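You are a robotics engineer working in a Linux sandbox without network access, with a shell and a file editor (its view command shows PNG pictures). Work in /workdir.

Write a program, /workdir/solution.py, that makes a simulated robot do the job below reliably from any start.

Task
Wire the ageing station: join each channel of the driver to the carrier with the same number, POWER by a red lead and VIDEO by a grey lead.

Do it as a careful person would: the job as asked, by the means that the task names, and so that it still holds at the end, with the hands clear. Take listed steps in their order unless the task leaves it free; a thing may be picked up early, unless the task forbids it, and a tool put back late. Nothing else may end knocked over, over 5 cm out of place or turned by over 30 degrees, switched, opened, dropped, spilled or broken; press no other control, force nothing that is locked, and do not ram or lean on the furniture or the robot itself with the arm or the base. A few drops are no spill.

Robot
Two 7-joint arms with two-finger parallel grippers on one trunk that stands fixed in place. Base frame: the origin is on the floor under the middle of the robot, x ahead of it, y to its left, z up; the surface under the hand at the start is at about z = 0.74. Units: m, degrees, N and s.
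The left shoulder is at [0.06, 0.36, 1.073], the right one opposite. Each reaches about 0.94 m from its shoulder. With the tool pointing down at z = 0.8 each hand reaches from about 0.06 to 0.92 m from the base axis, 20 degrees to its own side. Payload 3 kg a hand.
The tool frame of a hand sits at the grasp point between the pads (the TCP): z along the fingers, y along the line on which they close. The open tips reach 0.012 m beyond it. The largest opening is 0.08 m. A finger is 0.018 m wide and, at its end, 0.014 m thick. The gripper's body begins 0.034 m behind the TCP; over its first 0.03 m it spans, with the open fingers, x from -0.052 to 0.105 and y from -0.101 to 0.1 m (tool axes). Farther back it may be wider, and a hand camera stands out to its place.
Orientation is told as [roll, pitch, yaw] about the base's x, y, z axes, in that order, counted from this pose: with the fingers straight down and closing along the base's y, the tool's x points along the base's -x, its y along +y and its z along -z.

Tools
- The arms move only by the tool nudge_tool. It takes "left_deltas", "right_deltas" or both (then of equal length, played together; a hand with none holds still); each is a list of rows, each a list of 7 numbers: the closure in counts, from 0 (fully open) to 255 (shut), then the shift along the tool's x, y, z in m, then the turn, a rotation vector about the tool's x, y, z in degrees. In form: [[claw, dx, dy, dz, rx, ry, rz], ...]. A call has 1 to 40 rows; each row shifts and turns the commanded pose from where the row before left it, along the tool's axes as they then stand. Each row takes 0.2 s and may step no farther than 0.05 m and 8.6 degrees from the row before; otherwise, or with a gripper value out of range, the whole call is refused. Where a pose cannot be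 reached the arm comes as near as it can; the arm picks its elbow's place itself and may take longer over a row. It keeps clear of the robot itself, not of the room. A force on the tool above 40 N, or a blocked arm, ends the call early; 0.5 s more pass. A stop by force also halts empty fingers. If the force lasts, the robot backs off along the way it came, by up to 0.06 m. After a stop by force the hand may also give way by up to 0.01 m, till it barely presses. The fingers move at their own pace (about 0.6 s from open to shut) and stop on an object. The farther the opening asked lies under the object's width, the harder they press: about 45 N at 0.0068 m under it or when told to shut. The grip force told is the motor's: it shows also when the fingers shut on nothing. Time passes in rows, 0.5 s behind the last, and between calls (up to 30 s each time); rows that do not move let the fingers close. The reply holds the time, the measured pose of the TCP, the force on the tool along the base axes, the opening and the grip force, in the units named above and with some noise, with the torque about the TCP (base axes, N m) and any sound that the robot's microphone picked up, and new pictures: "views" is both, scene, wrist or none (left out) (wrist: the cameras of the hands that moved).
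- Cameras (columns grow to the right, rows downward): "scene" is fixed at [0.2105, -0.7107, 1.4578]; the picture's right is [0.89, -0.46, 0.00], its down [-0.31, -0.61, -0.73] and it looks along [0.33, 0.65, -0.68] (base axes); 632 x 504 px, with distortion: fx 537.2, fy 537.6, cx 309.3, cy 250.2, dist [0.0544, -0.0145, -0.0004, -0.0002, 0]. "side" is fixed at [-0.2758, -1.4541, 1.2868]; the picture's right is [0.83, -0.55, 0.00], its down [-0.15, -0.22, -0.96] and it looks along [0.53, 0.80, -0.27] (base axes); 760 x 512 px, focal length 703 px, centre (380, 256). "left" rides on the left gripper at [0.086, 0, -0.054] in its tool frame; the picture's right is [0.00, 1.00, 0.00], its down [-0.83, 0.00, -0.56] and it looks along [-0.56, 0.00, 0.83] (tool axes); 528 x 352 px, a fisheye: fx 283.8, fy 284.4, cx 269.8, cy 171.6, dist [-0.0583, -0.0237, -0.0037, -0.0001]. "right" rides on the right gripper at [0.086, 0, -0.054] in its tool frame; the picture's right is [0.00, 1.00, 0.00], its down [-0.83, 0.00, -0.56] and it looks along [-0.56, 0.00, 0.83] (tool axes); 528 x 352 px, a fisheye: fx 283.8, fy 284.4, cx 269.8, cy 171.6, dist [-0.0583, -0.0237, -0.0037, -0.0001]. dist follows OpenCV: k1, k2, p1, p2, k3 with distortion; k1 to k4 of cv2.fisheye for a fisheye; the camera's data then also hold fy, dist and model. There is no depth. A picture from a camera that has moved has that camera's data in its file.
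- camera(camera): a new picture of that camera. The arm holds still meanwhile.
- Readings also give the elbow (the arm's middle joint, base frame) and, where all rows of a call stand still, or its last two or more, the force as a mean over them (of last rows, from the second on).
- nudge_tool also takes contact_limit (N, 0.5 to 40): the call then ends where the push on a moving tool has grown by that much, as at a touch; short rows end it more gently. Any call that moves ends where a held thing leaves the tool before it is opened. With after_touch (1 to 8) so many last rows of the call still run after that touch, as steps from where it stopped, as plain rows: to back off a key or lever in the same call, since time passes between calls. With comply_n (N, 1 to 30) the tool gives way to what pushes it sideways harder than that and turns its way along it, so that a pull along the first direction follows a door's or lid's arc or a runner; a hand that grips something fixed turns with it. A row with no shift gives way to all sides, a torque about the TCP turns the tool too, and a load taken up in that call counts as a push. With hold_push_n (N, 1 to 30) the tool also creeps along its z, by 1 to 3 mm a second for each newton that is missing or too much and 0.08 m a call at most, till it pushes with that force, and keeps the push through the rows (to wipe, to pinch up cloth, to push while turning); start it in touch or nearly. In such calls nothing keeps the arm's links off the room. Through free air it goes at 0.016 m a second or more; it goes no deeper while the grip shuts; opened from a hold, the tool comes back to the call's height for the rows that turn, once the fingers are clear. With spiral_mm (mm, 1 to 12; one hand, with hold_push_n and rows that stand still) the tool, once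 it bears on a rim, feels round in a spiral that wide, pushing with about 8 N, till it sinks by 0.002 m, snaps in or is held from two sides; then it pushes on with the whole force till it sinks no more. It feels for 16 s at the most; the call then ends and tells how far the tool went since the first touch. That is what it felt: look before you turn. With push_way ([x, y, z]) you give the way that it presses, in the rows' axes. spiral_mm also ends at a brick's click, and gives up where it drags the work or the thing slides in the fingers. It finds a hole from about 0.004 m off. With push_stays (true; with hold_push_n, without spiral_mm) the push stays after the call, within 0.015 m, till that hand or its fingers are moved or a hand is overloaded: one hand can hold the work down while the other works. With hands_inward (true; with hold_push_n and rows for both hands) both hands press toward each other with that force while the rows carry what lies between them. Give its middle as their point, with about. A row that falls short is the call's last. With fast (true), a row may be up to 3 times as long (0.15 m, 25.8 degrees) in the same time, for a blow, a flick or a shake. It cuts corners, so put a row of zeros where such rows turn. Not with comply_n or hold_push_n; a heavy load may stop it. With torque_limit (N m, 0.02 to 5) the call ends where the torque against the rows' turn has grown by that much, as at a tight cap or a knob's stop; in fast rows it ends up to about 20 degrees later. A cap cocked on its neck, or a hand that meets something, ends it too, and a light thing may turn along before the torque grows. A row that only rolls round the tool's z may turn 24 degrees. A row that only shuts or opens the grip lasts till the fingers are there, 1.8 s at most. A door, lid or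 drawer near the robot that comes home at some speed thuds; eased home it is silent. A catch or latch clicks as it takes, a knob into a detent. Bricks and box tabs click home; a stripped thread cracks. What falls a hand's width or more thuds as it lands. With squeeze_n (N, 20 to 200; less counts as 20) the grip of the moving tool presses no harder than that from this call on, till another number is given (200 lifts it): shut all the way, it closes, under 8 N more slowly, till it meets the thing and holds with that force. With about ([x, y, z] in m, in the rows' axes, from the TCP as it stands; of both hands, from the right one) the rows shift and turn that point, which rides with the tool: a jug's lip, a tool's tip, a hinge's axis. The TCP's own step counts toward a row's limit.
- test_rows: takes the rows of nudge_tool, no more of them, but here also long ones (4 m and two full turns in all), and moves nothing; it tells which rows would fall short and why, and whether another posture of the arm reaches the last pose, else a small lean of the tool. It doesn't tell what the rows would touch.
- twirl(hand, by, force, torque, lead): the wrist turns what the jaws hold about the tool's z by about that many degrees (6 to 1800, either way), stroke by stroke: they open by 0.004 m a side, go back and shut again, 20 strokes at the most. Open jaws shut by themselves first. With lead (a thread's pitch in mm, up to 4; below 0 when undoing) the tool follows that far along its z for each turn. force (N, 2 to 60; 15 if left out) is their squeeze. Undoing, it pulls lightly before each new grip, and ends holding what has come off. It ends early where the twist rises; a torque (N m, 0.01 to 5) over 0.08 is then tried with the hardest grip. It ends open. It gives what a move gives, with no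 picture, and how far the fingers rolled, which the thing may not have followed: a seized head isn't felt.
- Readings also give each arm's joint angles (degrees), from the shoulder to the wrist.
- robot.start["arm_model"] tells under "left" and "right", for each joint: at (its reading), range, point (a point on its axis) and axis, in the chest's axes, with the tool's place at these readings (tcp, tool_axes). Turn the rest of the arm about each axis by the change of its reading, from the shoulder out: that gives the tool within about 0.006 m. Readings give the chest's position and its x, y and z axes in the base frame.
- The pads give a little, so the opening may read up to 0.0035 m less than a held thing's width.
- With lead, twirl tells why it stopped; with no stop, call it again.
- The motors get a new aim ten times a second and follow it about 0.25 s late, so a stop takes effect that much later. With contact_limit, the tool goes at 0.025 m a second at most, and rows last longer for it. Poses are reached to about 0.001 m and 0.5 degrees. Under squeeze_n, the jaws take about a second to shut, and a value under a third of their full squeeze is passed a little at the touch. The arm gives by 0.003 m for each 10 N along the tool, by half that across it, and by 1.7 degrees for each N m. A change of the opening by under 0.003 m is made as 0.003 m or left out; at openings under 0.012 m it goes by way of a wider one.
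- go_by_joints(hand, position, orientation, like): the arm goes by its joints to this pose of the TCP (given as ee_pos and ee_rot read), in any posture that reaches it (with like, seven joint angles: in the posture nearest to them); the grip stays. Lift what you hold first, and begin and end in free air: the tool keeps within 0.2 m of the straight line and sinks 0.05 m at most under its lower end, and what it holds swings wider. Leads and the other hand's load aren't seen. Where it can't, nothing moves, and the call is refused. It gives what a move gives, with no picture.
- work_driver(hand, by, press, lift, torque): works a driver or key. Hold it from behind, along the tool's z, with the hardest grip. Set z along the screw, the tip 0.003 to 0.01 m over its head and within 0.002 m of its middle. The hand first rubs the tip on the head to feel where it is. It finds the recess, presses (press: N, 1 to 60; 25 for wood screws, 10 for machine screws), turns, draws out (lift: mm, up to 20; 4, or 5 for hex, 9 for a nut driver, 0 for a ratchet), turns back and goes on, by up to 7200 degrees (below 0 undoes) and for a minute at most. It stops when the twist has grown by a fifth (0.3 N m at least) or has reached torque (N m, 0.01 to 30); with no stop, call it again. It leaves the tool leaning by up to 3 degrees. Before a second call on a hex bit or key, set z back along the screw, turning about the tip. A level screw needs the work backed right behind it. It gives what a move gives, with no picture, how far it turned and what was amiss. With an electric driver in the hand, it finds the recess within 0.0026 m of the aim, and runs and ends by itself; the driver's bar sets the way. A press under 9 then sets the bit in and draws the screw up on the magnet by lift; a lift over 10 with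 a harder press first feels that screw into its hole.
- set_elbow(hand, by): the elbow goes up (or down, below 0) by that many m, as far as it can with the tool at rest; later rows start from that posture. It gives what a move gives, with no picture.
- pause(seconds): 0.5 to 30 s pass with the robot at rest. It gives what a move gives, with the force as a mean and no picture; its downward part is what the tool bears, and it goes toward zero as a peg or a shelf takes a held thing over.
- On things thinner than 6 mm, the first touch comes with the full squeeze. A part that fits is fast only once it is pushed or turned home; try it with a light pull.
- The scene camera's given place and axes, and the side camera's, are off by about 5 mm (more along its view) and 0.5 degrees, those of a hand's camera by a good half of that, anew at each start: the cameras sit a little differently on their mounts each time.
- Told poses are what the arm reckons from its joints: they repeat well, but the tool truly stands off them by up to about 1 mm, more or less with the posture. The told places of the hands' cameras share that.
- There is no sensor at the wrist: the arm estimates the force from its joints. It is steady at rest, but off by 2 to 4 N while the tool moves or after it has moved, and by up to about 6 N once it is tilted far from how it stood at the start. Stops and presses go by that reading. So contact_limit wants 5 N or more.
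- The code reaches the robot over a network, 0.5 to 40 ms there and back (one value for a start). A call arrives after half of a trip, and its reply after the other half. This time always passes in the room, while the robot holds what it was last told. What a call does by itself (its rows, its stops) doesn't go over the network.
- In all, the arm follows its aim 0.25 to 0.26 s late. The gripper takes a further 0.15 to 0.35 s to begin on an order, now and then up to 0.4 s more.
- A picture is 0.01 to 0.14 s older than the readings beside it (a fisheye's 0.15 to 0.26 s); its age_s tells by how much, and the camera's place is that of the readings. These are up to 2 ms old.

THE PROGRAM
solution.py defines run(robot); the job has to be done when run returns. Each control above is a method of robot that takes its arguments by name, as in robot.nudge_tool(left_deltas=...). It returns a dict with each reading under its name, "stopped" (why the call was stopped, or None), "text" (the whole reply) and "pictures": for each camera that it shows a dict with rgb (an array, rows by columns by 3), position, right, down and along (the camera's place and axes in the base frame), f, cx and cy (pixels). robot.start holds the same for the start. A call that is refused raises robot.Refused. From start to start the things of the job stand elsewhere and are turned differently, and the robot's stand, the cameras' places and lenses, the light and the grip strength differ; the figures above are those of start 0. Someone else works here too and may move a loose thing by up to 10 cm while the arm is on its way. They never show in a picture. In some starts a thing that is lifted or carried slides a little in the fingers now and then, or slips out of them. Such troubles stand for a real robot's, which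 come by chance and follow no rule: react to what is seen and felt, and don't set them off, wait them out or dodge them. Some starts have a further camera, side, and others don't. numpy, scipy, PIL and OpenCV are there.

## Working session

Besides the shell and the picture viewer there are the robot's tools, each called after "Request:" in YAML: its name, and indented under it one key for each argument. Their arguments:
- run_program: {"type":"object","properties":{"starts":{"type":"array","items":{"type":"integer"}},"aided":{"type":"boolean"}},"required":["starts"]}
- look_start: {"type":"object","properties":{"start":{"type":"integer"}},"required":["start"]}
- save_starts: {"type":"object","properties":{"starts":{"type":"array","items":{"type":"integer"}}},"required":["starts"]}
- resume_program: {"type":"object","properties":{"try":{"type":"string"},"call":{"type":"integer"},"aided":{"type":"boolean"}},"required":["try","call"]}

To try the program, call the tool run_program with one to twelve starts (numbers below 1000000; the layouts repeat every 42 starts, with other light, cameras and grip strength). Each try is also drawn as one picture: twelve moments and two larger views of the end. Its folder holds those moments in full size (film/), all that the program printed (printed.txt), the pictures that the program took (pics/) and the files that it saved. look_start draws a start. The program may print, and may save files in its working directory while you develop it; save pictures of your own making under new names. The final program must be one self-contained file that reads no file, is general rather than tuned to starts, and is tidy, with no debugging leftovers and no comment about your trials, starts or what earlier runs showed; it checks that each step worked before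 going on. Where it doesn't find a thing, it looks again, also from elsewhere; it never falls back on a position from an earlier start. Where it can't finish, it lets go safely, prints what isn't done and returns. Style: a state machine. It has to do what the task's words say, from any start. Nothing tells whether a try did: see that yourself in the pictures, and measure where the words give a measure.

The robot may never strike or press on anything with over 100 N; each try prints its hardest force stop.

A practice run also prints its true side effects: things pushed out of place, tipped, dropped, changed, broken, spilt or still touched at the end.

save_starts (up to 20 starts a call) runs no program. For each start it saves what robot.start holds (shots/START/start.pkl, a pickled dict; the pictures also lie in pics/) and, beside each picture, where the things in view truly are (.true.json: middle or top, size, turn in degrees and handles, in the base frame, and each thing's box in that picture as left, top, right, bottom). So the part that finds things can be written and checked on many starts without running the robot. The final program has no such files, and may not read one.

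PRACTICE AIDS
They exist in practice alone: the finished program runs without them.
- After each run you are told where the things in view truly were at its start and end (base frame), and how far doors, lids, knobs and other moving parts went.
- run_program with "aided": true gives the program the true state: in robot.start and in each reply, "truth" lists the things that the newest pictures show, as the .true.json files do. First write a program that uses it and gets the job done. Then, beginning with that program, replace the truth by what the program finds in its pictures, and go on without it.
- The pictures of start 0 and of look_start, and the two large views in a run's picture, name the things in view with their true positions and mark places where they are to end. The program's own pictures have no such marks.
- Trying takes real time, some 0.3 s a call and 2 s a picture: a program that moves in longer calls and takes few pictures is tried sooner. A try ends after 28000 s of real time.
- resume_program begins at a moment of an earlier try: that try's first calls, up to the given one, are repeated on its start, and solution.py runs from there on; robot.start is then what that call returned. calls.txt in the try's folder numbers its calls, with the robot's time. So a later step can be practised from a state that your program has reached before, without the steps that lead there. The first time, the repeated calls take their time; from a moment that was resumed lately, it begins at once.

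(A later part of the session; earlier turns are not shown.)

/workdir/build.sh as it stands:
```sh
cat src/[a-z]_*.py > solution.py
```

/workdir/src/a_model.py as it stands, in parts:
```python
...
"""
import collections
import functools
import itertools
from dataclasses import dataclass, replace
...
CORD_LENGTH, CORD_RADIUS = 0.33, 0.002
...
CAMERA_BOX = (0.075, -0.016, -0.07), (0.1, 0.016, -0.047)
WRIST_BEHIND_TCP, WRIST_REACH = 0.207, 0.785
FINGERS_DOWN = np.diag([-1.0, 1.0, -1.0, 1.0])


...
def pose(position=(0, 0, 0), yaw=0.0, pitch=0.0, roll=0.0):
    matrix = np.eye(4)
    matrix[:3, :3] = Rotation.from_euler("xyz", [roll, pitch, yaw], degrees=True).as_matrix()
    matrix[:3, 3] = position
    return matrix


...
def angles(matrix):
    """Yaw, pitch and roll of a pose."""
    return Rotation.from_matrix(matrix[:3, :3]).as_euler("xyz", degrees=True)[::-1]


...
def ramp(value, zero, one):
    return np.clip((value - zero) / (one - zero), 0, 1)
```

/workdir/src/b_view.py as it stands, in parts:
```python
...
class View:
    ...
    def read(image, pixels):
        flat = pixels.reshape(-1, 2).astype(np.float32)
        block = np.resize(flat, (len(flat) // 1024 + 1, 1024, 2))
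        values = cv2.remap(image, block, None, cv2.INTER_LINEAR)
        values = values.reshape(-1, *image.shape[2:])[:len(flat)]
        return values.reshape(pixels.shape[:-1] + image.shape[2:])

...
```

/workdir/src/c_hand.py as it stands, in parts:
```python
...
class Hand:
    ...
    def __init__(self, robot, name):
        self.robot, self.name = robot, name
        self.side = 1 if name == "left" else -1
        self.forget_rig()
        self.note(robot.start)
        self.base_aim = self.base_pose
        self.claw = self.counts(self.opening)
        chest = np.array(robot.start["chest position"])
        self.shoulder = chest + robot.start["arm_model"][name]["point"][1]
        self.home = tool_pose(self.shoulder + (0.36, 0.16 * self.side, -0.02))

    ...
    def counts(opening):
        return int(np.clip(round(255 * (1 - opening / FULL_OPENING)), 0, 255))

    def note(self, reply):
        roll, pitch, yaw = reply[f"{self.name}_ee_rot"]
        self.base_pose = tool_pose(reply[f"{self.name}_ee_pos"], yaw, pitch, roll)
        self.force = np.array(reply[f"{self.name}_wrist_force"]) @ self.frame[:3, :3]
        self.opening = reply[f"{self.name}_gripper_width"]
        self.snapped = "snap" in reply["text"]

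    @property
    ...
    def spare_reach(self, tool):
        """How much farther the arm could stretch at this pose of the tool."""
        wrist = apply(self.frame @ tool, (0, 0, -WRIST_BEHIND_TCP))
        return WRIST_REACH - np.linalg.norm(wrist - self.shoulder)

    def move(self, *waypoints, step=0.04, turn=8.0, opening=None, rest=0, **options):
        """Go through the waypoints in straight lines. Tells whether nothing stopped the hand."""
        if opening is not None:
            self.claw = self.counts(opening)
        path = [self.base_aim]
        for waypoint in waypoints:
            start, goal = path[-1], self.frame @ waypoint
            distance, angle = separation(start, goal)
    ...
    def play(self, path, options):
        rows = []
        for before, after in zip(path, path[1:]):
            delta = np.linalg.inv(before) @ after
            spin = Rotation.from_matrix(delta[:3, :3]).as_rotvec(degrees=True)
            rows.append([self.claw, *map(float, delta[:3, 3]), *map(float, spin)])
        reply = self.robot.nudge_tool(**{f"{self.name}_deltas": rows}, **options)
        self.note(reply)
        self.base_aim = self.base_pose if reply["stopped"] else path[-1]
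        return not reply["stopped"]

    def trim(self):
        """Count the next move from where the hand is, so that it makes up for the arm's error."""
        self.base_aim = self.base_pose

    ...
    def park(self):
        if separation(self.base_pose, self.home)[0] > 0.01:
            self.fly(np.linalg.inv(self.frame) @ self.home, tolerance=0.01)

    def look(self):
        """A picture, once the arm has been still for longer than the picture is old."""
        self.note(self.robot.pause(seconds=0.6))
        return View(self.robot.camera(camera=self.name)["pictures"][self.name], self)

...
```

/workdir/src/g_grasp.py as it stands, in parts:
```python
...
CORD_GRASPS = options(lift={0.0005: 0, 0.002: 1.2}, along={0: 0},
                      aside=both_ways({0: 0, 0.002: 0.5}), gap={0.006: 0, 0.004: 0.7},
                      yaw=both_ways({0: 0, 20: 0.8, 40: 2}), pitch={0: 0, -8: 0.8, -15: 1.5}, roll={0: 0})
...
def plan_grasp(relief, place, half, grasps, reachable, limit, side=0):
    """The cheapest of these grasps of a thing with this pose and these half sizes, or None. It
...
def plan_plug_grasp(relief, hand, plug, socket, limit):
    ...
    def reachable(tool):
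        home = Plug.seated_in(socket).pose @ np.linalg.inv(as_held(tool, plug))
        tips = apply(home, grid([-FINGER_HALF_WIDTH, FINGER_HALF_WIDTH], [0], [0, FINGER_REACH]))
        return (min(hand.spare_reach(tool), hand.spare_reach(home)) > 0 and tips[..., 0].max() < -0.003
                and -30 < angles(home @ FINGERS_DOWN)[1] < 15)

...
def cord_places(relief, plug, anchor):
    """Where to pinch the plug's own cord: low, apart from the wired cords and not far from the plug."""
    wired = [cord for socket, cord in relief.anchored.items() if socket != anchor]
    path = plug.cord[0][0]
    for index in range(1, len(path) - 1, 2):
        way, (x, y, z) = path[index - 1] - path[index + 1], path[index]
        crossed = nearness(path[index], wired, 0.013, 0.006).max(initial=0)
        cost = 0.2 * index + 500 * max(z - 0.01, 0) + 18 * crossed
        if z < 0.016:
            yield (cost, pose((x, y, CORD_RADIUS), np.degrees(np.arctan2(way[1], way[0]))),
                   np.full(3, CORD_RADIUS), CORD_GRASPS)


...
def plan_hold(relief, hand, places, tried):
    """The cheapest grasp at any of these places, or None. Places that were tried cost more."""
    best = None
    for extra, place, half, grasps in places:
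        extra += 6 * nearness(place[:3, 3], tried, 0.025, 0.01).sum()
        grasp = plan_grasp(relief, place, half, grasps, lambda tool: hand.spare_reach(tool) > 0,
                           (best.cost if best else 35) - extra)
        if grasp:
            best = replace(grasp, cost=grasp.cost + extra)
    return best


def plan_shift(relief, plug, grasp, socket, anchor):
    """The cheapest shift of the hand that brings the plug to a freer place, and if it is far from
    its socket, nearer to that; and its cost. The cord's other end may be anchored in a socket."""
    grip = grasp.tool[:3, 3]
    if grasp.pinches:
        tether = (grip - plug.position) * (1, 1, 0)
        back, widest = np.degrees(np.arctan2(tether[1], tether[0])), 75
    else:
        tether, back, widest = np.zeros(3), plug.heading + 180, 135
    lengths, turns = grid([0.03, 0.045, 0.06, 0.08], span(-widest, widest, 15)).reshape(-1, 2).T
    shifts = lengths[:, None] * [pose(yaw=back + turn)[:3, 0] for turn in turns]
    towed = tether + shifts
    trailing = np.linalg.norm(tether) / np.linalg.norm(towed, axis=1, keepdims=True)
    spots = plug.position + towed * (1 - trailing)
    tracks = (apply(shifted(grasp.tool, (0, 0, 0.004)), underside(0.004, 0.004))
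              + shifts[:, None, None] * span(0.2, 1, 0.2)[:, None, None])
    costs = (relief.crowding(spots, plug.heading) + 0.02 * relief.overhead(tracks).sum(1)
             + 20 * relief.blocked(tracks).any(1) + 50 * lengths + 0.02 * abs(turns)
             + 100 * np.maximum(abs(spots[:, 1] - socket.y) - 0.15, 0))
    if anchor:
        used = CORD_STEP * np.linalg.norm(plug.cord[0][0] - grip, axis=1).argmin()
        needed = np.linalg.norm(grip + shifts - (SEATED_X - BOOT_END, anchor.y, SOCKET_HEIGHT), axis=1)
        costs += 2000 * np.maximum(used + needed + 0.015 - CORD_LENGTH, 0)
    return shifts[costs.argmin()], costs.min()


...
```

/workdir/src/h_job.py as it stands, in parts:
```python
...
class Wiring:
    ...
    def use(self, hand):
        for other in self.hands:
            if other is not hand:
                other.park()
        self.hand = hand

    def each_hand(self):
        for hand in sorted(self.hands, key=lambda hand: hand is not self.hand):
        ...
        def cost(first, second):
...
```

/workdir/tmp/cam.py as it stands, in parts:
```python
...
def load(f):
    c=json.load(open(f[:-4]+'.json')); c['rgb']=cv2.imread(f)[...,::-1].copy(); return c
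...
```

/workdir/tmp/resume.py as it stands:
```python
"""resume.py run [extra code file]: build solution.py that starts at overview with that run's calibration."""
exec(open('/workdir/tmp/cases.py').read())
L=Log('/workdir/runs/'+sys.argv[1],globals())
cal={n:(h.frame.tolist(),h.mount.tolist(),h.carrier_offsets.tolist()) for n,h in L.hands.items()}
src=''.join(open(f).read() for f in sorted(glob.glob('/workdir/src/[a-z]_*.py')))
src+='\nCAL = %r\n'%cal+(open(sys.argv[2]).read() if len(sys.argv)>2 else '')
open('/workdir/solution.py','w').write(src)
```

View /workdir/tmp/m.png

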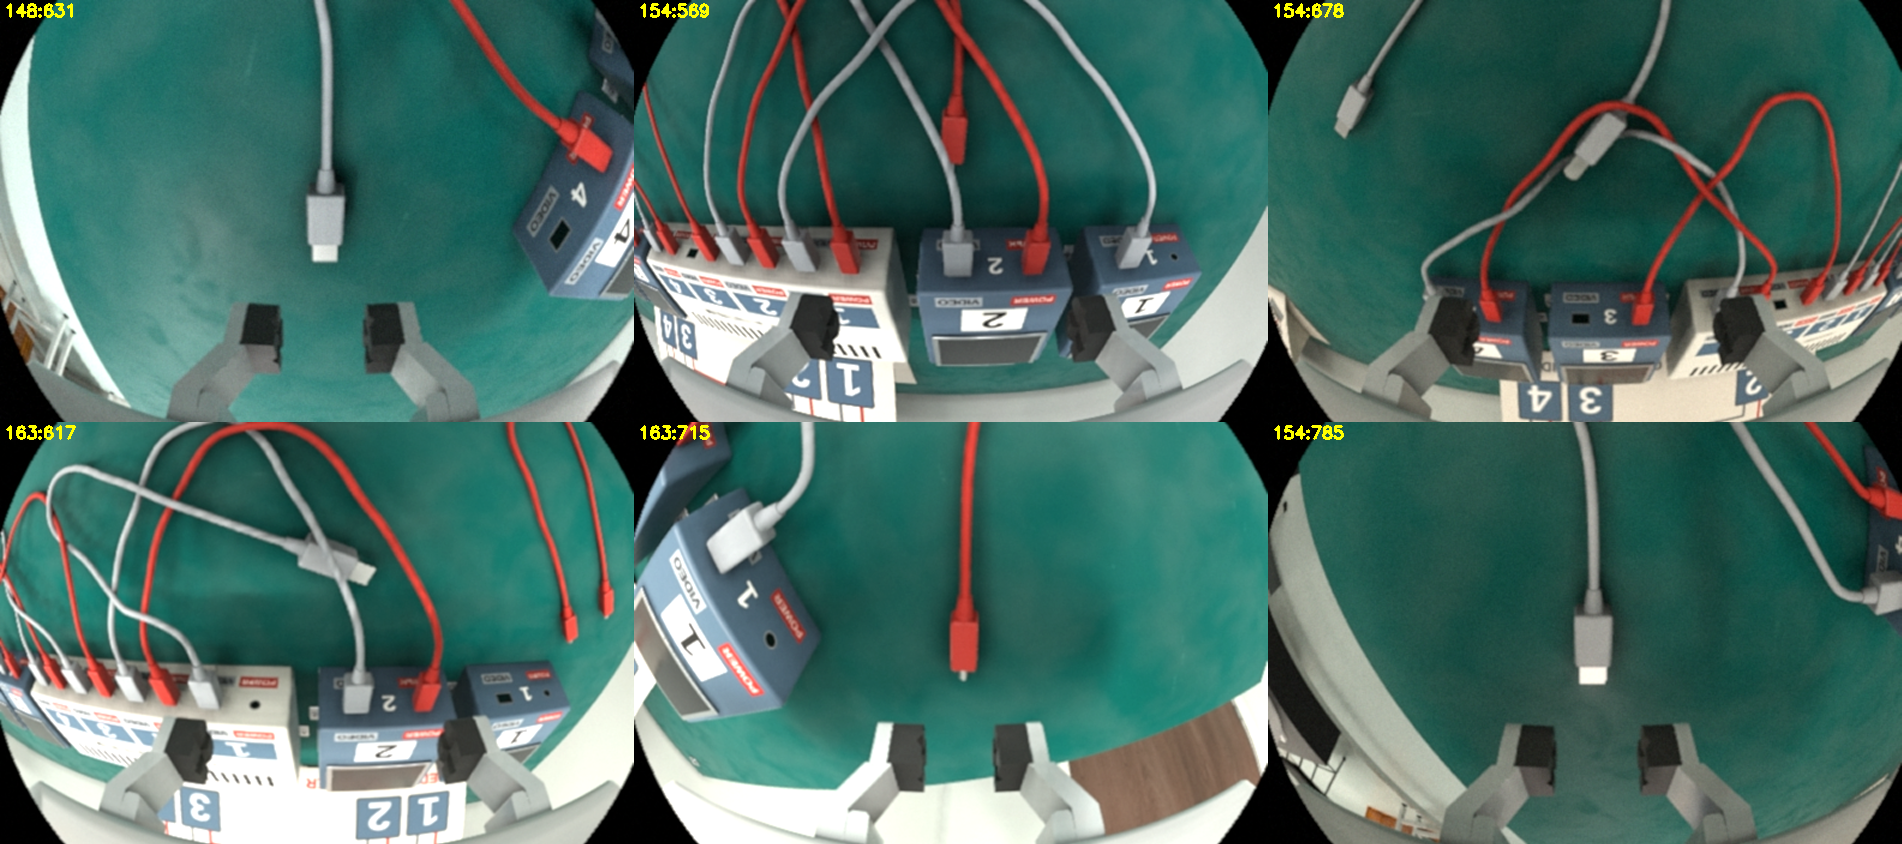

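```bash
cd /workdir; mkdir -p tmp/src_029; cp src/* tmp/src_029/; python3 - <<'E'
def sub(f,a,b):
    p='src/'+f+'.py'; s=open(p).read(); assert s.count(a)==1,(f,a,s.count(a)); open(p,'w').write(s.replace(a,b))
sub('a_model','WRIST_BEHIND_TCP, WRIST_REACH = 0.207, 0.785\n','WRIST_BEHIND_TCP, WRIST_REACH = 0.207, 0.785\nWRIST_TURN, UPPER_ARM_ROLL = (-195, 130), 40\n')
sub('c_hand','''        self.base_aim = self.base_pose
        self.claw = self.counts(self.opening)
''','''        self.base_aim, self.first_posture = self.base_pose, self.posture
        self.claw = self.counts(self.opening)
''')
sub('c_hand','''        self.snapped = "snap" in reply["text"]
''','''        self.posture = list(reply[f"{self.name}_joint angles"])
        self.snapped = "snap" in reply["text"]
''')
sub('c_hand','''        return WRIST_REACH - np.linalg.norm(wrist - self.shoulder)
''','''        return WRIST_REACH - np.linalg.norm(wrist - self.shoulder)

    def reaches(self, tool):
        """Whether the arm is long enough for this pose of the tool, and its wrist turns that far."""
        goal = self.frame @ tool @ FINGERS_DOWN
        x, y, _ = goal[:3, 3] - self.shoulder
        turn = self.side * (angles(goal)[0] - np.degrees(np.arctan2(y, x)))
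        return self.spare_reach(tool) > 0 and WRIST_TURN[0] < turn < WRIST_TURN[1]
''')
sub('c_hand','''        self.base_aim = self.base_pose if reply["stopped"] else path[-1]
''','''        fell_short = reply["stopped"] or "out of reach" in reply["text"]
        self.base_aim = self.base_pose if fell_short else path[-1]
''')
sub('c_hand','''    def look(self):
''','''    def unwind(self):
        """A hand that keeps going round the same way winds its arm up toward the ends of its joints.
        Before it comes to that, take the first posture again, high above the bench."""
        if abs(self.posture[2]) > UPPER_ARM_ROLL:
            self.park()
            with contextlib.suppress(self.robot.Refused):
                self.note(self.robot.go_by_joints(hand=self.name, position=self.home[:3, 3].tolist(),
                                                  orientation=[0, 0, 0], like=self.first_posture))
                self.trim()

    def look(self):
''')
sub('a_model','import collections\n','import collections\nimport contextlib\n')
sub('h_job','''                other.park()
        self.hand = hand
''','''                other.park()
        self.hand = hand
        hand.unwind()
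''')
sub('g_grasp','''        return (min(hand.spare_reach(tool), hand.spare_reach(home)) > 0 and tips[..., 0].max() < -0.003
''','''        return (hand.reaches(tool) and hand.reaches(home) and tips[..., 0].max() < -0.003
''')
sub('g_grasp','''        grasp = plan_grasp(relief, place, half, grasps, lambda tool: hand.spare_reach(tool) > 0,
                           (best.cost if best else 35) - extra)
''','''        grasp = plan_grasp(relief, place, half, grasps, hand.reaches, (best.cost if best else 35) - extra)
''')
sub('g_grasp','''        if z < 0.016:
            yield (cost, pose((x, y, CORD_RADIUS), np.degrees(np.arctan2(way[1], way[0]))),
                   np.full(3, CORD_RADIUS), CORD_GRASPS)
''','''        heading = (np.degrees(np.arctan2(way[1], way[0])) + 90) % 180 - 90
        if z < 0.016:
            yield cost, pose((x, y, CORD_RADIUS), heading), np.full(3, CORD_RADIUS), CORD_GRASPS
''')
sub('g_grasp','''    """The cheapest shift of the hand that brings the plug to a freer place, and if it is far from
    its socket, nearer to that; and its cost. The cord's other end may be anchored in a socket."""''',
'''    """The cheapest shift of the hand, and its cost. It brings the plug to a freer place, not far from
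    its socket and not facing away from the boxes. The cord's other end may be anchored in a socket."""''')
sub('g_grasp','''    spots = plug.position + towed * (1 - trailing)
''','''    spots = plug.position + towed * (1 - trailing)
    headings = np.degrees(np.arctan2(-towed[:, 1], -towed[:, 0])) if grasp.pinches else plug.heading
''')
sub('g_grasp','''             + 100 * np.maximum(abs(spots[:, 1] - socket.y) - 0.15, 0))
''','''             + 100 * np.maximum(abs(spots[:, 1] - socket.y) - 0.15, 0) + 8 * ramp(abs(headings), 85, 165))
''')
E
cat tmp/cases.py; cat tmp/x_roll.py; cat tmp/x.py | head -60; python3 - <<'E'
import json
L=json.load(open('/workdir/runs/029_start154/log.json'))
print(L[0][2].keys())
E
```

```text
"""Collect each approach of logged tries: the survey's and the approach's views, the plug, the seated sockets."""
exec(open('/workdir/tmp/dev.py').read())
from logviews import Log
import re
def S(n): return Socket(int(n[1])-1,RED if n[2]=='r' else GREY,n[0]=='D')
pl=lambda p:'%s(%d,%d,%.1f y%d p%d r%d m%.2f)' % (p.colour[0], *(p.position * 1000), *angles(p.pose), p.match)
ps_=lambda m:'(%.0f,%.0f,%.1f y%.0f p%.0f r%.0f)' % (*(m[:3, 3] * 1000), *angles(m@FINGERS_DOWN))
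def parse_plugs(t): return [Plug(RED if c=='r' else GREY,pose(np.array([x,y,z],float)/1e3,float(a),float(b),float(r)),float(m)) for c,x,y,z,a,b,r,m in re.findall(r'([rg])\((-?\d+),(-?\d+),(-?[\d.]+) y(-?\d+) p(-?\d+) r(-?\d+) m(-?[\d.]+)\)',t)]
def approaches(run):
    seated=[];out=[]
    for l in open(f'/workdir/runs/{run}/notes.txt'):
        m=re.match(r'(\d+)-(\d+) t\d+ cpu\d+ (\w+): (.*)',l)
        if not m: continue
        a,b,name,t=int(m[1]),int(m[2]),m[3],m[4]
        if name=='survey': first,loose=a,parse_plugs(t)
        if name=='choose' and '->' in t: sock=t.split()[-1]
        if name=='release': seated=seated+[sock]
        if name=='approach': out.append(dict(run=run,a=first,b=b,plug=parse_plugs(t)[0],loose=loose,sock=S(sock),seated=[S(n) for n in seated],text=t))
        if name in('pick','pull_free'): out[-1]['result']=name+t[-60:]*('FAILED' in t)
    return out
_logs={}
def views_of(c):
    if c['run'] not in _logs: _logs.clear(); _logs[c['run']]=Log('/workdir/runs/'+c['run'],globals())
    return _logs[c['run']].views(c['a'],c['b'])
def case(run,call): return [c for c in approaches(run) if c['b']>=call][0]
def setup(c):
    vs=views_of(c); others=[q for q in c['loose'] if q.colour!=c['plug'].colour or np.linalg.norm(q.position-c['plug'].position)>0.007]
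    p=fit_plug(vs,c['plug'],neighbours(c['plug'],others)); p.cord=trace_cord(vs,p); return vs,p,others
def draw(relief,plug,g,extra=None,half=45,s=4):
    im=np.dstack([np.clip(relief.low/0.012,0,1)*255,(relief.raised>0)*np.where(relief.raised>relief.sweep_height+0.002,230,110),np.clip(relief.rigid/0.05,0,1)*200]).astype(np.uint8)
    im=cv2.resize(im,None,fx=s,fy=s,interpolation=0)
    px=lambda p:np.int32(((p[...,:2]-relief.corner)/0.002+0.5)[...,::-1]*s)
    for c,h in plug.parts: cv2.polylines(im,[px(apply(plug.pose,corners(np.subtract(c,h),np.add(c,h))[[0,2,6,4]]))],True,(255,255,255),1)
    for gg,col in ((g,(255,255,0)),(extra,(255,0,255))):
      if gg:
        for T in (gg.tool,gg.entry):
            for lo,hi in gripper_boxes(gg.opening)[:2]: cv2.polylines(im,[px(apply(T,corners(lo,hi)[[1,3,7,5]]))],True,col,2 if T is gg.tool else 1)
    x,y=px(plug.position); im=np.pad(im,((half*s,)*2,(half*s,)*2,(0,0)))
    return im[y:y+2*half*s,x:x+2*half*s]

_leads = Wiring.leads
Wiring.leads = lambda self: [p for p in _leads(self) if p[0].colour == GREY]
LINKS = [l for l in LINKS if l.colour == GREY and l.channel in (0, 3)]
def plan_order(leads, wired, hands):
    return {(lead, link): first_move(lead, link, hands)[0] + 100 * (abs(lead[0].position[1]) != max(abs(l[0].position[1]) for l in leads if l[0].position[1] * link.y > 0)) for lead in leads for link in LINKS if link not in wired and lead[0].position[1] * link.y > 0}
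def as_held(tool, plug):
    local = np.linalg.inv(tool @ FINGERS_DOWN) @ plug.pose
    _, pitch, roll = angles(local)
    return FINGERS_DOWN @ pose(local[:3, 3] * (1, 0, 1), pitch=pitch, roll=0.6 * roll)
def HOOK(w, name, n):
    if len(w.seated) >= 4 and name == 'choose': return w.report
def line_up(self, f=Wiring.line_up):
    self.hand.look(); note('     LOOK', len(REC[0].log) - 1); return f(self)
Wiring.line_up = line_up
def report(self): return None
Wiring.report = report

def HOOK(w, name, n):
    if name == 'choose' and len(w.seated) > HOOK.n0[0]: return w.report
    if name == 'choose' and HOOK.n0[0] == 99: HOOK.n0[0] = len(w.seated)
HOOK.n0 = [99]
Wiring.report = lambda self: None
dict_keys(['stopped', 'text', 'time', 'left_ee_pos', 'left_ee_rot', 'left_wrist_force', 'left_ft_torque', 'left_gripper_width', 'left_finger_force', 'left_joint angles', 'left_elbow', 'right_ee_pos', 'right_ee_rot', 'right_wrist_force', 'right_ft_torque', 'right_gripper_width', 'right_finger_force', 'right_joint angles', 'right_elbow', 'chest position', 'chest axes', 'pictures', 'arm_model'])
```

```bash
cd /workdir; cat > tmp/x_wound.py <<'E'

def HOOK(w, name, n):
    if not HOOK.done:
        HOOK.done = True
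        w.hands[0].first_posture = [7.12, -4.61, 4.9, 135.08, 0.5, 49.46, 11.68]
        w.hands[1].first_posture = [16.42, -10.51, 5.34, 133.41, 1.18, 57.08, 21.12]
        w.hand = w.hands[1]
HOOK.done = False
E
python3 tmp/resume.py 029_start154 tmp/x_wound.py; tail -12 solution.py | cut -c1-200
```

```text
            json.dump(rec.log, open('log.json', 'w'))
            open('notes.txt', 'w').write('\n'.join(NOTES) + '\n')

CAL = {'left': ([[0.9999998077794914, 0.0006200330476919813, 0.0, 0.6924762693025989], [-0.0006200330476919813, 0.9999998077794914, 0.0, -0.019918183957998922], [0.0, 0.0, 1.0, 0.7399438306510694], [0

def HOOK(w, name, n):
    if not HOOK.done:
        HOOK.done = True
        w.hands[0].first_posture = [7.12, -4.61, 4.9, 135.08, 0.5, 49.46, 11.68]
        w.hands[1].first_posture = [16.42, -10.51, 5.34, 133.41, 1.18, 57.08, 21.12]
        w.hand = w.hands[1]
HOOK.done = False
```

Request:
resume_program:
  try: "029_start154"
  call: 773

```text
start 154: the program ran to its end; ended at 1501 s after 104 calls; force stops 2, the hardest at 40 N; side effects: none; picture: runs/030_start154/film.png
truly, at the start (base frame, m): red lead middle [0.515, 0.32, 0.744]; red plug middle [0.606, 0.371, 0.746], turned -75.0 degrees; red plug middle [0.622, 0.328, 0.746], turned -73.0 degrees; red lead middle [0.516, 0.131, 0.743]; red plug middle [0.621, 0.148, 0.746], turned -94.0 degrees; red plug middle [0.618, 0.102, 0.746], turned -94.0 degrees; red lead middle [0.486, -0.018, 0.746]; red plug middle [0.591, -0.047, 0.746], turned -111.0 degrees; red plug middle [0.565, -0.083, 0.746], turned -117.0 degrees; red lead middle [0.488, -0.271, 0.745]; red plug middle [0.585, -0.229, 0.746], turned -77.0 degrees; red plug middle [0.593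, -0.274, 0.746], turned -83.0 degrees; grey lead middle [0.538, 0.289, 0.743]; grey plug middle [0.643, 0.26, 0.746], turned -119.0 degrees; grey plug middle [0.62, 0.219, 0.746], turned -115.0 degrees; grey lead middle [0.501, 0.006, 0.743]
truly, at the end (base frame, m): red lead middle [0.594, 0.136, 0.763]; red plug middle [0.678, 0.195, 0.776], turned -92.0 degrees; red plug middle [0.679, 0.026, 0.776], turned -92.0 degrees; red lead middle [0.598, 0.184, 0.762]; red plug middle [0.679, 0.304, 0.776], turned -90.0 degrees; red plug middle [0.679, 0.085, 0.776], turned -90.0 degrees; red lead middle [0.585, -0.105, 0.758]; red plug middle [0.678, -0.034, 0.776], turned -92.0 degrees; red plug middle [0.679, -0.19, 0.776], turned -90.0 degrees; red lead middle [0.596, -0.187, 0.767]; red plug middle [0.678, -0.096, 0.776], turned -87.0 degrees; red plug middle [0.678, -0.299, 0.776], turned -93.0 degrees; grey lead middle [0.59, 0.159, 0.762]; grey plug middle [0.68, 0.26, 0.776], turned -89.0 degrees; grey plug middle [0.68, 0.055, 0.776], turned -91.0 degrees; grey lead middle [0.583, 0.07, 0.759]
16 of 16 plugs are home.
seated 16 {'overview': 2, 'pick': 1, 'carry': 1}
```

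```bash
cd /workdir; cat runs/030_start154/notes.txt | cut -c1-220; python3 - <<'E'
import json
L=json.load(open('/workdir/runs/030_start154/log.json'))
for i,(n,k,o) in enumerate(L):
    if n=='go_by_joints' or 'right_deltas' in k: print(i,n,o['time'],o['right_joint angles'],o['right_ee_pos'],o['right_ee_rot'],o['right_gripper_width'],o['stopped'])
E
```

```text
1-34 t1376 cpu13 overview: 1+15 g(-156,-339,7.3 y-102 p-2 r14 m0.74)
35-35 t1393 cpu0 choose: right g(-156,-339,7.3 y-102 p-2 r14 m0.74) -> C3g
36-44 t1402 cpu3 survey: 1+15 g(-156,-339,7.5 y-102 p-1 r13 m0.79)
45-44 t1402 cpu0 choose: right g(-156,-339,7.5 y-102 p-1 r13 m0.79) -> C3g
45-47 t1411 cpu2 approach: g(-156,-340,8.7 y-102 p-6 r9 m0.72) grasp (-156.3,-338.2,14.0 y-102.2 p0.0 r0.0) o26 c0.0 s0
48-52 t1419 cpu0 pick:  w15.0 held (2.0,0.0,-8.4 y0.0 p0.0 r0.0)
53-53 t1429 cpu0 carry: 
54-56 t1432 cpu0 line_up: -10.3:1 -5.3:1 -3.6:0 off [0.4 0.1]
57-67 t1440 cpu0 push: -1.6:2 0.8:0 2.0:0 3.3:5 4.3:9 6.5:5 7.5:10 8.0:14 9.1:18 9.1:22 13.2:15 off [0.2 0. ] SNAP
68-68 t1440 cpu0 bed_in: 13.2:22 off [0.1 0. ]
69-71 t1443 cpu0 release: 
72-72 t1449 cpu0 rise: 
73-72 t1449 cpu0 choose: 
73-103 t1484 cpu14 overview: 0+16 
104-103 t1484 cpu0 choose: 
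104-104 t1501 cpu0 finish: 
105-104 t1501 cpu0 report: 
1 nudge_tool 1339.3 [53.2, -67.8, -62.5, 142.9, -54.9, 87.3, 20.8] [0.419, -0.5196, 1.0511] [0.5, -0.1, 0.0] 0.019 None
2 go_by_joints 1341.4 [4.1, -28.8, -26.7, 147.4, -14.6, 59.7, -12.4] [0.4201, -0.5204, 1.0531] [0.0, 0.1, 0.2] 0.019 None
3 nudge_tool 1344.5 [25.7, 32.5, -2.1, 87.8, 9.1, 78.3, 20.5] [0.6261, -0.0805, 0.9496] [-0.2, 20.0, -0.2] 0.0799 None
6 nudge_tool 1346.9 [18.8, 24.0, -9.2, 101.5, 7.5, 74.5, 6.5] [0.6256, -0.2407, 0.9505] [0.2, 19.8, 0.0] 0.0799 None
9 nudge_tool 1349.3 [9.1, 22.7, -14.4, 104.1, 4.1, 73.7, -6.9] [0.6249, -0.4007, 0.9495] [0.2, 19.9, -0.1] 0.0799 None
12 nudge_tool 1351.8 [13.1, -9.2, -11.3, 157.9, -6.2, 20.0, 7.7] [0.4868, -0.3402, 0.9259] [0.1, -11.2, -0.3] 0.0799 None
15 nudge_tool 1354.4 [21.5, -0.5, 5.9, 146.7, -12.8, 24.6, 38.9] [0.4884, -0.1404, 0.9262] [-0.3, -11.0, -0.2] 0.0799 None
18 nudge_tool 1358.4 [2.2, -28.3, -24.9, 147.4, -13.4, 59.4, -12.9] [0.4204, -0.5201, 1.0527] [0.1, 0.0, -0.2] 0.0799 None
19 go_by_joints 1359.9 [2.2, -28.4, -24.8, 147.4, -13.5, 59.4, -12.8] [0.4202, -0.5202, 1.0529] [-0.1, 0.0, -0.2] 0.0799 None
36 nudge_tool 1394.5 [6.8, 25.5, -21.2, 101.1, 4.7, 74.3, -15.6] [0.625, -0.49, 0.95] [0.1, 19.8, -0.4] 0.0799 None
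39 nudge_tool 1397.9 [14.6, -9.3, -15.9, 157.8, -6.7, 20.1, 4.8] [0.4876, -0.3605, 0.9257] [0.0, -11.1, -0.1] 0.0799 None
42 nudge_tool 1400.5 [21.9, 24.9, -11.7, 100.7, 8.6, 74.9, 7.0] [0.6256, -0.2305, 0.9488] [-0.3, 20.0, -0.3] 0.0799 None
45 nudge_tool 1410.0 [27.2, 19.0, -24.0, 140.8, 20.0, 22.9, 88.4] [0.5371, -0.358, 0.8168] [0.0, 0.0, -102.5] 0.0262 None
48 nudge_tool 1413.1 [27.1, 19.1, -24.0, 140.7, 20.0, 23.0, 88.3] [0.5374, -0.3589, 0.8167] [0.0, 0.0, -102.5] 0.0262 None
49 nudge_tool 1413.8 [25.6, 21.6, -22.0, 140.2, 22.4, 21.2, 86.5] [0.5374, -0.3589, 0.8015] [0.0, 0.0, -102.6] 0.0262 None
50 nudge_tool 1416.2 [21.7, 27.1, -17.1, 138.7, 27.1, 17.1, 82.4] [0.5357, -0.359, 0.7662] [0.0, 0.0, -102.1] 0.0262 None
51 nudge_tool 1417.7 [20.4, 29.0, -15.4, 137.9, 28.5, 15.7, 81.4] [0.5358, -0.3584, 0.7539] [0.0, 0.0, -102.1] 0.0262 None
52 nudge_tool 1418.8 [20.6, 29.0, -15.5, 137.9, 28.6, 15.8, 81.8] [0.5357, -0.3584, 0.754] [0.0, 0.0, -102.6] 0.015 None
53 nudge_tool 1429.3 [15.1, 35.2, -2.8, 115.2, 2.6, 29.6, 10.6] [0.6459, -0.2342, 0.7839] [-0.3, -0.1, -0.1] 0.015 None
54 nudge_tool 1430.4 [14.4, 36.2, -2.3, 113.1, 3.1, 30.8, 9.9] [0.6541, -0.2341, 0.784] [0.2, 0.2, -0.1] 0.015 None
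55 nudge_tool 1431.3 [14.5, 36.6, -2.6, 112.5, 2.9, 30.6, 10.0] [0.6591, -0.2349, 0.7843] [0.0, -0.3, -0.1] 0.015 None
56 nudge_tool 1432.0 [14.5, 36.9, -2.6, 112.0, 2.9, 31.0, 10.1] [0.6608, -0.234, 0.7841] [0.0, -0.3, -0.1] 0.015 None
57 nudge_tool 1432.8 [14.4, 37.2, -2.5, 111.4, 2.9, 31.2, 10.0] [0.6629, -0.2339, 0.7836] [0.0, -0.2, -0.1] 0.015 None
58 nudge_tool 1433.5 [14.3, 37.4, -2.5, 111.0, 2.9, 31.5, 9.9] [0.6653, -0.2346, 0.7839] [0.0, -0.2, -0.1] 0.015 None
59 nudge_tool 1434.2 [14.3, 37.6, -2.6, 110.6, 2.9, 31.6, 10.0] [0.6665, -0.2341, 0.7837] [0.0, -0.2, -0.1] 0.015 None
60 nudge_tool 1434.9 [14.3, 37.8, -2.6, 110.3, 2.9, 31.8, 10.0] [0.6678, -0.2341, 0.7837] [0.0, -0.2, -0.1] 0.015 None
61 nudge_tool 1435.6 [14.2, 38.0, -2.5, 109.8, 2.9, 32.3, 10.0] [0.6688, -0.2341, 0.7839] [0.0, 0.0, -0.2] 0.015 None
62 nudge_tool 1436.3 [14.2, 38.2, -2.5, 109.3, 2.9, 32.6, 9.9] [0.671, -0.2342, 0.7839] [0.0, 0.0, -0.1] 0.015 None
63 nudge_tool 1437.0 [14.1, 38.4, -2.5, 109.0, 2.9, 32.9, 9.9] [0.672, -0.2341, 0.7839] [0.0, 0.1, -0.1] 0.015 None
64 nudge_tool 1437.7 [14.1, 38.5, -2.5, 108.7, 2.9, 33.1, 9.9] [0.6725, -0.2341, 0.7839] [-0.1, 0.3, -0.2] 0.015 None
65 nudge_tool 1438.4 [14.1, 38.7, -2.5, 108.3, 2.9, 33.4, 9.9] [0.6736, -0.2343, 0.7838] [-0.1, 0.4, -0.2] 0.015 None
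66 nudge_tool 1439.1 [14.1, 38.7, -2.5, 108.2, 2.9, 33.6, 9.9] [0.6736, -0.2343, 0.7839] [-0.1, 0.4, -0.2] 0.015 None
67 nudge_tool 1439.8 [14.0, 39.2, -2.5, 107.4, 2.9, 33.8, 9.8] [0.6777, -0.2342, 0.784] [-0.1, 0.3, -0.2] 0.015 None
68 nudge_tool 1440.5 [14.0, 39.2, -2.5, 107.3, 2.8, 33.9, 9.7] [0.6777, -0.2343, 0.784] [-0.1, 0.3, -0.1] 0.015 None
69 nudge_tool 1441.4 [14.0, 39.1, -2.5, 107.5, 2.8, 33.8, 9.7] [0.6777, -0.2343, 0.784] [-0.1, 0.3, 0.0] 0.015 None
70 nudge_tool 1442.5 [14.0, 39.1, -2.5, 107.5, 2.8, 33.8, 9.7] [0.6777, -0.2343, 0.7841] [-0.1, 0.3, 0.0] 0.0241 None
71 nudge_tool 1443.2 [14.0, 39.1, -2.5, 107.5, 2.8, 33.8, 9.7] [0.6777, -0.2343, 0.784] [-0.1, 0.3, 0.0] 0.0241 None
72 nudge_tool 1449.3 [14.4, 24.3, -3.1, 108.5, 1.7, 47.6, 10.5] [0.6775, -0.234, 0.9197] [-0.1, 0.3, 0.0] 0.0241 None
73 nudge_tool 1451.6 [21.4, 32.3, 3.2, 88.4, 6.6, 77.6, 22.0] [0.625, -0.0805, 0.9488] [0.0, 19.9, -0.1] 0.0799 None
76 nudge_tool 1454.8 [12.1, 23.8, -1.4, 101.6, 4.4, 74.2, 8.9] [0.625, -0.2388, 0.9493] [0.0, 19.9, 0.0] 0.0799 None
79 nudge_tool 1457.3 [2.6, 22.2, -7.0, 104.4, 1.3, 73.5, -4.8] [0.6241, -0.3998, 0.9491] [0.1, 19.9, -0.1] 0.0799 None
82 nudge_tool 1460.0 [6.1, -9.1, -3.5, 158.0, -3.1, 20.1, 5.7] [0.4853, -0.3382, 0.9252] [0.1, -11.0, -0.3] 0.0799 None
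85 nudge_tool 1463.4 [14.1, -0.8, 13.3, 147.2, -11.7, 24.3, 38.0] [0.4862, -0.141, 0.9255] [0.1, -10.9, -0.3] 0.0799 None
88 nudge_tool 1468.0 [-2.8, -27.4, -19.9, 147.6, -10.8, 58.9, -15.2] [0.4205, -0.5195, 1.0528] [-0.1, 0.1, 0.1] 0.0799 None
```

```bash
cd /workdir; (cat tmp/x_wound.py; echo "WRIST_TURN = (-195, 80)") > tmp/x_wound2.py; python3 tmp/resume.py 029_start154 tmp/x_wound2.py
```

```text
(no output)
```

Request:
resume_program:
  try: "029_start154"
  call: 773

```text
start 154: the program ran to its end; ended at 1809 s after 195 calls; force stops 0; side effects: none; picture: runs/031_start154/film.png
truly, at the start (base frame, m): red lead middle [0.515, 0.32, 0.744]; red plug middle [0.606, 0.371, 0.746], turned -75.0 degrees; red plug middle [0.622, 0.328, 0.746], turned -73.0 degrees; red lead middle [0.516, 0.131, 0.743]; red plug middle [0.621, 0.148, 0.746], turned -94.0 degrees; red plug middle [0.618, 0.102, 0.746], turned -94.0 degrees; red lead middle [0.486, -0.018, 0.746]; red plug middle [0.591, -0.047, 0.746], turned -111.0 degrees; red plug middle [0.565, -0.083, 0.746], turned -117.0 degrees; red lead middle [0.488, -0.271, 0.745]; red plug middle [0.585, -0.229, 0.746], turned -77.0 degrees; red plug middle [0.593, -0.274, 0.746], turned -83.0 degrees; grey lead middle [0.538, 0.289, 0.743]; grey plug middle [0.643, 0.26, 0.746], turned -119.0 degrees; grey plug middle [0.62, 0.219, 0.746], turned -115.0 degrees; grey lead middle [0.501, 0.006, 0.743]
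truly, at the end (base frame, m): red lead middle [0.594, 0.136, 0.763]; red plug middle [0.678, 0.195, 0.776], turned -92.0 degrees; red plug middle [0.679, 0.026, 0.776], turned -92.0 degrees; red lead middle [0.598, 0.184, 0.762]; red plug middle [0.679, 0.304, 0.776], turned -90.0 degrees; red plug middle [0.679, 0.085, 0.776], turned -90.0 degrees; red lead middle [0.585, -0.105, 0.758]; red plug middle [0.678, -0.034, 0.776], turned -92.0 degrees; red plug middle [0.679, -0.19, 0.776], turned -90.0 degrees; red lead middle [0.596, -0.187, 0.768]; red plug middle [0.678, -0.096, 0.776], turned -87.0 degrees; red plug middle [0.678, -0.299, 0.776], turned -93.0 degrees; grey lead middle [0.59, 0.159, 0.762]; grey plug middle [0.68, 0.26, 0.776], turned -89.0 degrees; grey plug middle [0.68, 0.055, 0.776], turned -91.0 degrees; grey lead middle [0.583, 0.07, 0.759]
16 of 16 plugs are home.
seated 16 {'overview': 2, 'pull_free': 4, 'tow': 4, 'let_go': 4, 'spread': 4, 'pick': 1, 'carry': 1}
```

```bash
cd /workdir; cat runs/031_start154/notes.txt | cut -c1-220
```

```text
1-34 t1376 cpu14 overview: 1+15 g(-156,-339,7.2 y-102 p-2 r13 m0.74)
35-35 t1393 cpu0 choose: right g(-156,-339,7.2 y-102 p-2 r13 m0.74) -> C3g
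36-44 t1402 cpu3 survey: 1+15 g(-156,-339,7.2 y-102 p-1 r14 m0.79)
45-44 t1402 cpu0 choose: right g(-156,-339,7.2 y-102 p-1 r14 m0.79) -> C3g
45-47 t1422 cpu27 approach: g(-156,-339,7.0 y-102 p0 r13 m0.81) no grasp
48-51 t1443 cpu0 pull_free: g(-156,-339,7.0 y-102 p0 r13 m0.81) grasp (-150.7,-311.0,12.5 y77.9 p0.0 r0.0) o16 c0.2 s0 shift [-16.  25.]
52-54 t1448 cpu0 tow:  w5.1
55-55 t1449 cpu0 let_go: 
56-57 t1452 cpu0 spread: 
58-58 t1458 cpu0 rise: 
59-58 t1458 cpu0 choose: right g(-156,-339,7.0 y-102 p0 r13 m0.81) -> C3g
59-67 t1467 cpu4 survey: 1+15 g(-171,-319,7.6 y-107 p-1 r9 m0.79)
68-67 t1467 cpu0 choose: right g(-171,-319,7.6 y-107 p-1 r9 m0.79) -> C3g
68-70 t1493 cpu39 approach: g(-171,-320,6.9 y-107 p0 r11 m0.80) no grasp
71-74 t1519 cpu0 pull_free: g(-171,-320,6.9 y-107 p0 r11 m0.80) grasp (-159.7,-283.0,12.5 y72.4 p0.0 r0.0) o16 c0.6 s0 shift [-20.  22.]
75-77 t1524 cpu0 tow:  w2.4
78-78 t1525 cpu0 let_go: 
79-80 t1528 cpu0 spread: 
81-81 t1534 cpu0 rise: 
82-81 t1534 cpu0 choose: right g(-171,-320,6.9 y-107 p0 r11 m0.80) -> C3g
82-90 t1544 cpu5 survey: 1+15 g(-182,-303,7.3 y-114 p-1 r7 m0.80)
91-90 t1544 cpu0 choose: right g(-182,-303,7.3 y-114 p-1 r7 m0.80) -> C3g
91-93 t1574 cpu47 approach: g(-182,-303,6.9 y-114 p0 r10 m0.81) no grasp
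94-97 t1605 cpu0 pull_free: g(-182,-303,6.9 y-114 p0 r10 m0.81) grasp (-159.6,-249.9,12.5 y74.3 p0.0 r0.0) o16 c1.4 s0 shift [-24.  18.]
98-100 t1610 cpu0 tow:  w2.0
101-101 t1611 cpu0 let_go: 
102-103 t1613 cpu0 spread: 
104-104 t1620 cpu0 rise: 
105-104 t1620 cpu0 choose: right g(-182,-303,6.9 y-114 p0 r10 m0.81) -> C3g
105-113 t1629 cpu5 survey: 1+15 g(-180,-296,7.2 y-105 p-1 r9 m0.78)
114-113 t1629 cpu0 choose: right g(-180,-296,7.2 y-105 p-1 r9 m0.78) -> C3g
114-116 t1658 cpu42 approach: g(-180,-294,6.9 y-104 p0 r11 m0.81) no grasp
117-120 t1685 cpu0 pull_free: g(-180,-294,6.9 y-104 p0 r11 m0.81) grasp (-166.8,-227.1,12.5 y87.8 p0.0 r0.0) o16 c2.2 s0 shift [-23.  20.]
121-123 t1690 cpu0 tow:  w2.4
124-124 t1692 cpu0 let_go: 
125-126 t1694 cpu0 spread: 
127-127 t1700 cpu0 rise: 
128-127 t1700 cpu0 choose: right g(-180,-294,6.9 y-104 p0 r11 m0.81) -> C3g
128-136 t1710 cpu4 survey: 1+15 g(-181,-276,7.1 y-83 p0 r5 m0.77)
137-136 t1710 cpu0 choose: right g(-181,-276,7.1 y-83 p0 r5 m0.77) -> C3g
137-139 t1720 cpu4 approach: g(-181,-276,7.0 y-83 p0 r3 m0.76) grasp (-181.7,-275.0,14.0 y-67.2 p0.0 r0.0) o32 c2.2 s0
140-144 t1728 cpu0 pick:  w15.3 held (1.5,0.0,-8.4 y0.0 p0.0 r0.0)
145-145 t1738 cpu0 carry: 
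146-148 t1741 cpu0 line_up: -9.2:1 -6.6:-0 -3.5:-0 off [-0.  -0.1]
149-158 t1748 cpu0 push: -1.3:1 0.7:3 1.7:6 2.4:8 5.2:6 5.5:11 6.4:16 7.4:20 7.5:23 11.8:16 off [0.1 0. ] SNAP
159-159 t1748 cpu0 bed_in: 11.8:22 off [0.1 0. ]
160-162 t1752 cpu0 release: 
163-163 t1757 cpu0 rise: 
164-163 t1757 cpu0 choose: 
164-194 t1793 cpu14 overview: 0+16 
195-194 t1793 cpu0 choose: 
195-195 t1809 cpu0 finish: 
196-195 t1809 cpu0 report: 
```

```bash
cd /workdir; sh build.sh; awk 'length>108' src/[a-y]_*.py | head
```

```text
(no output)
```

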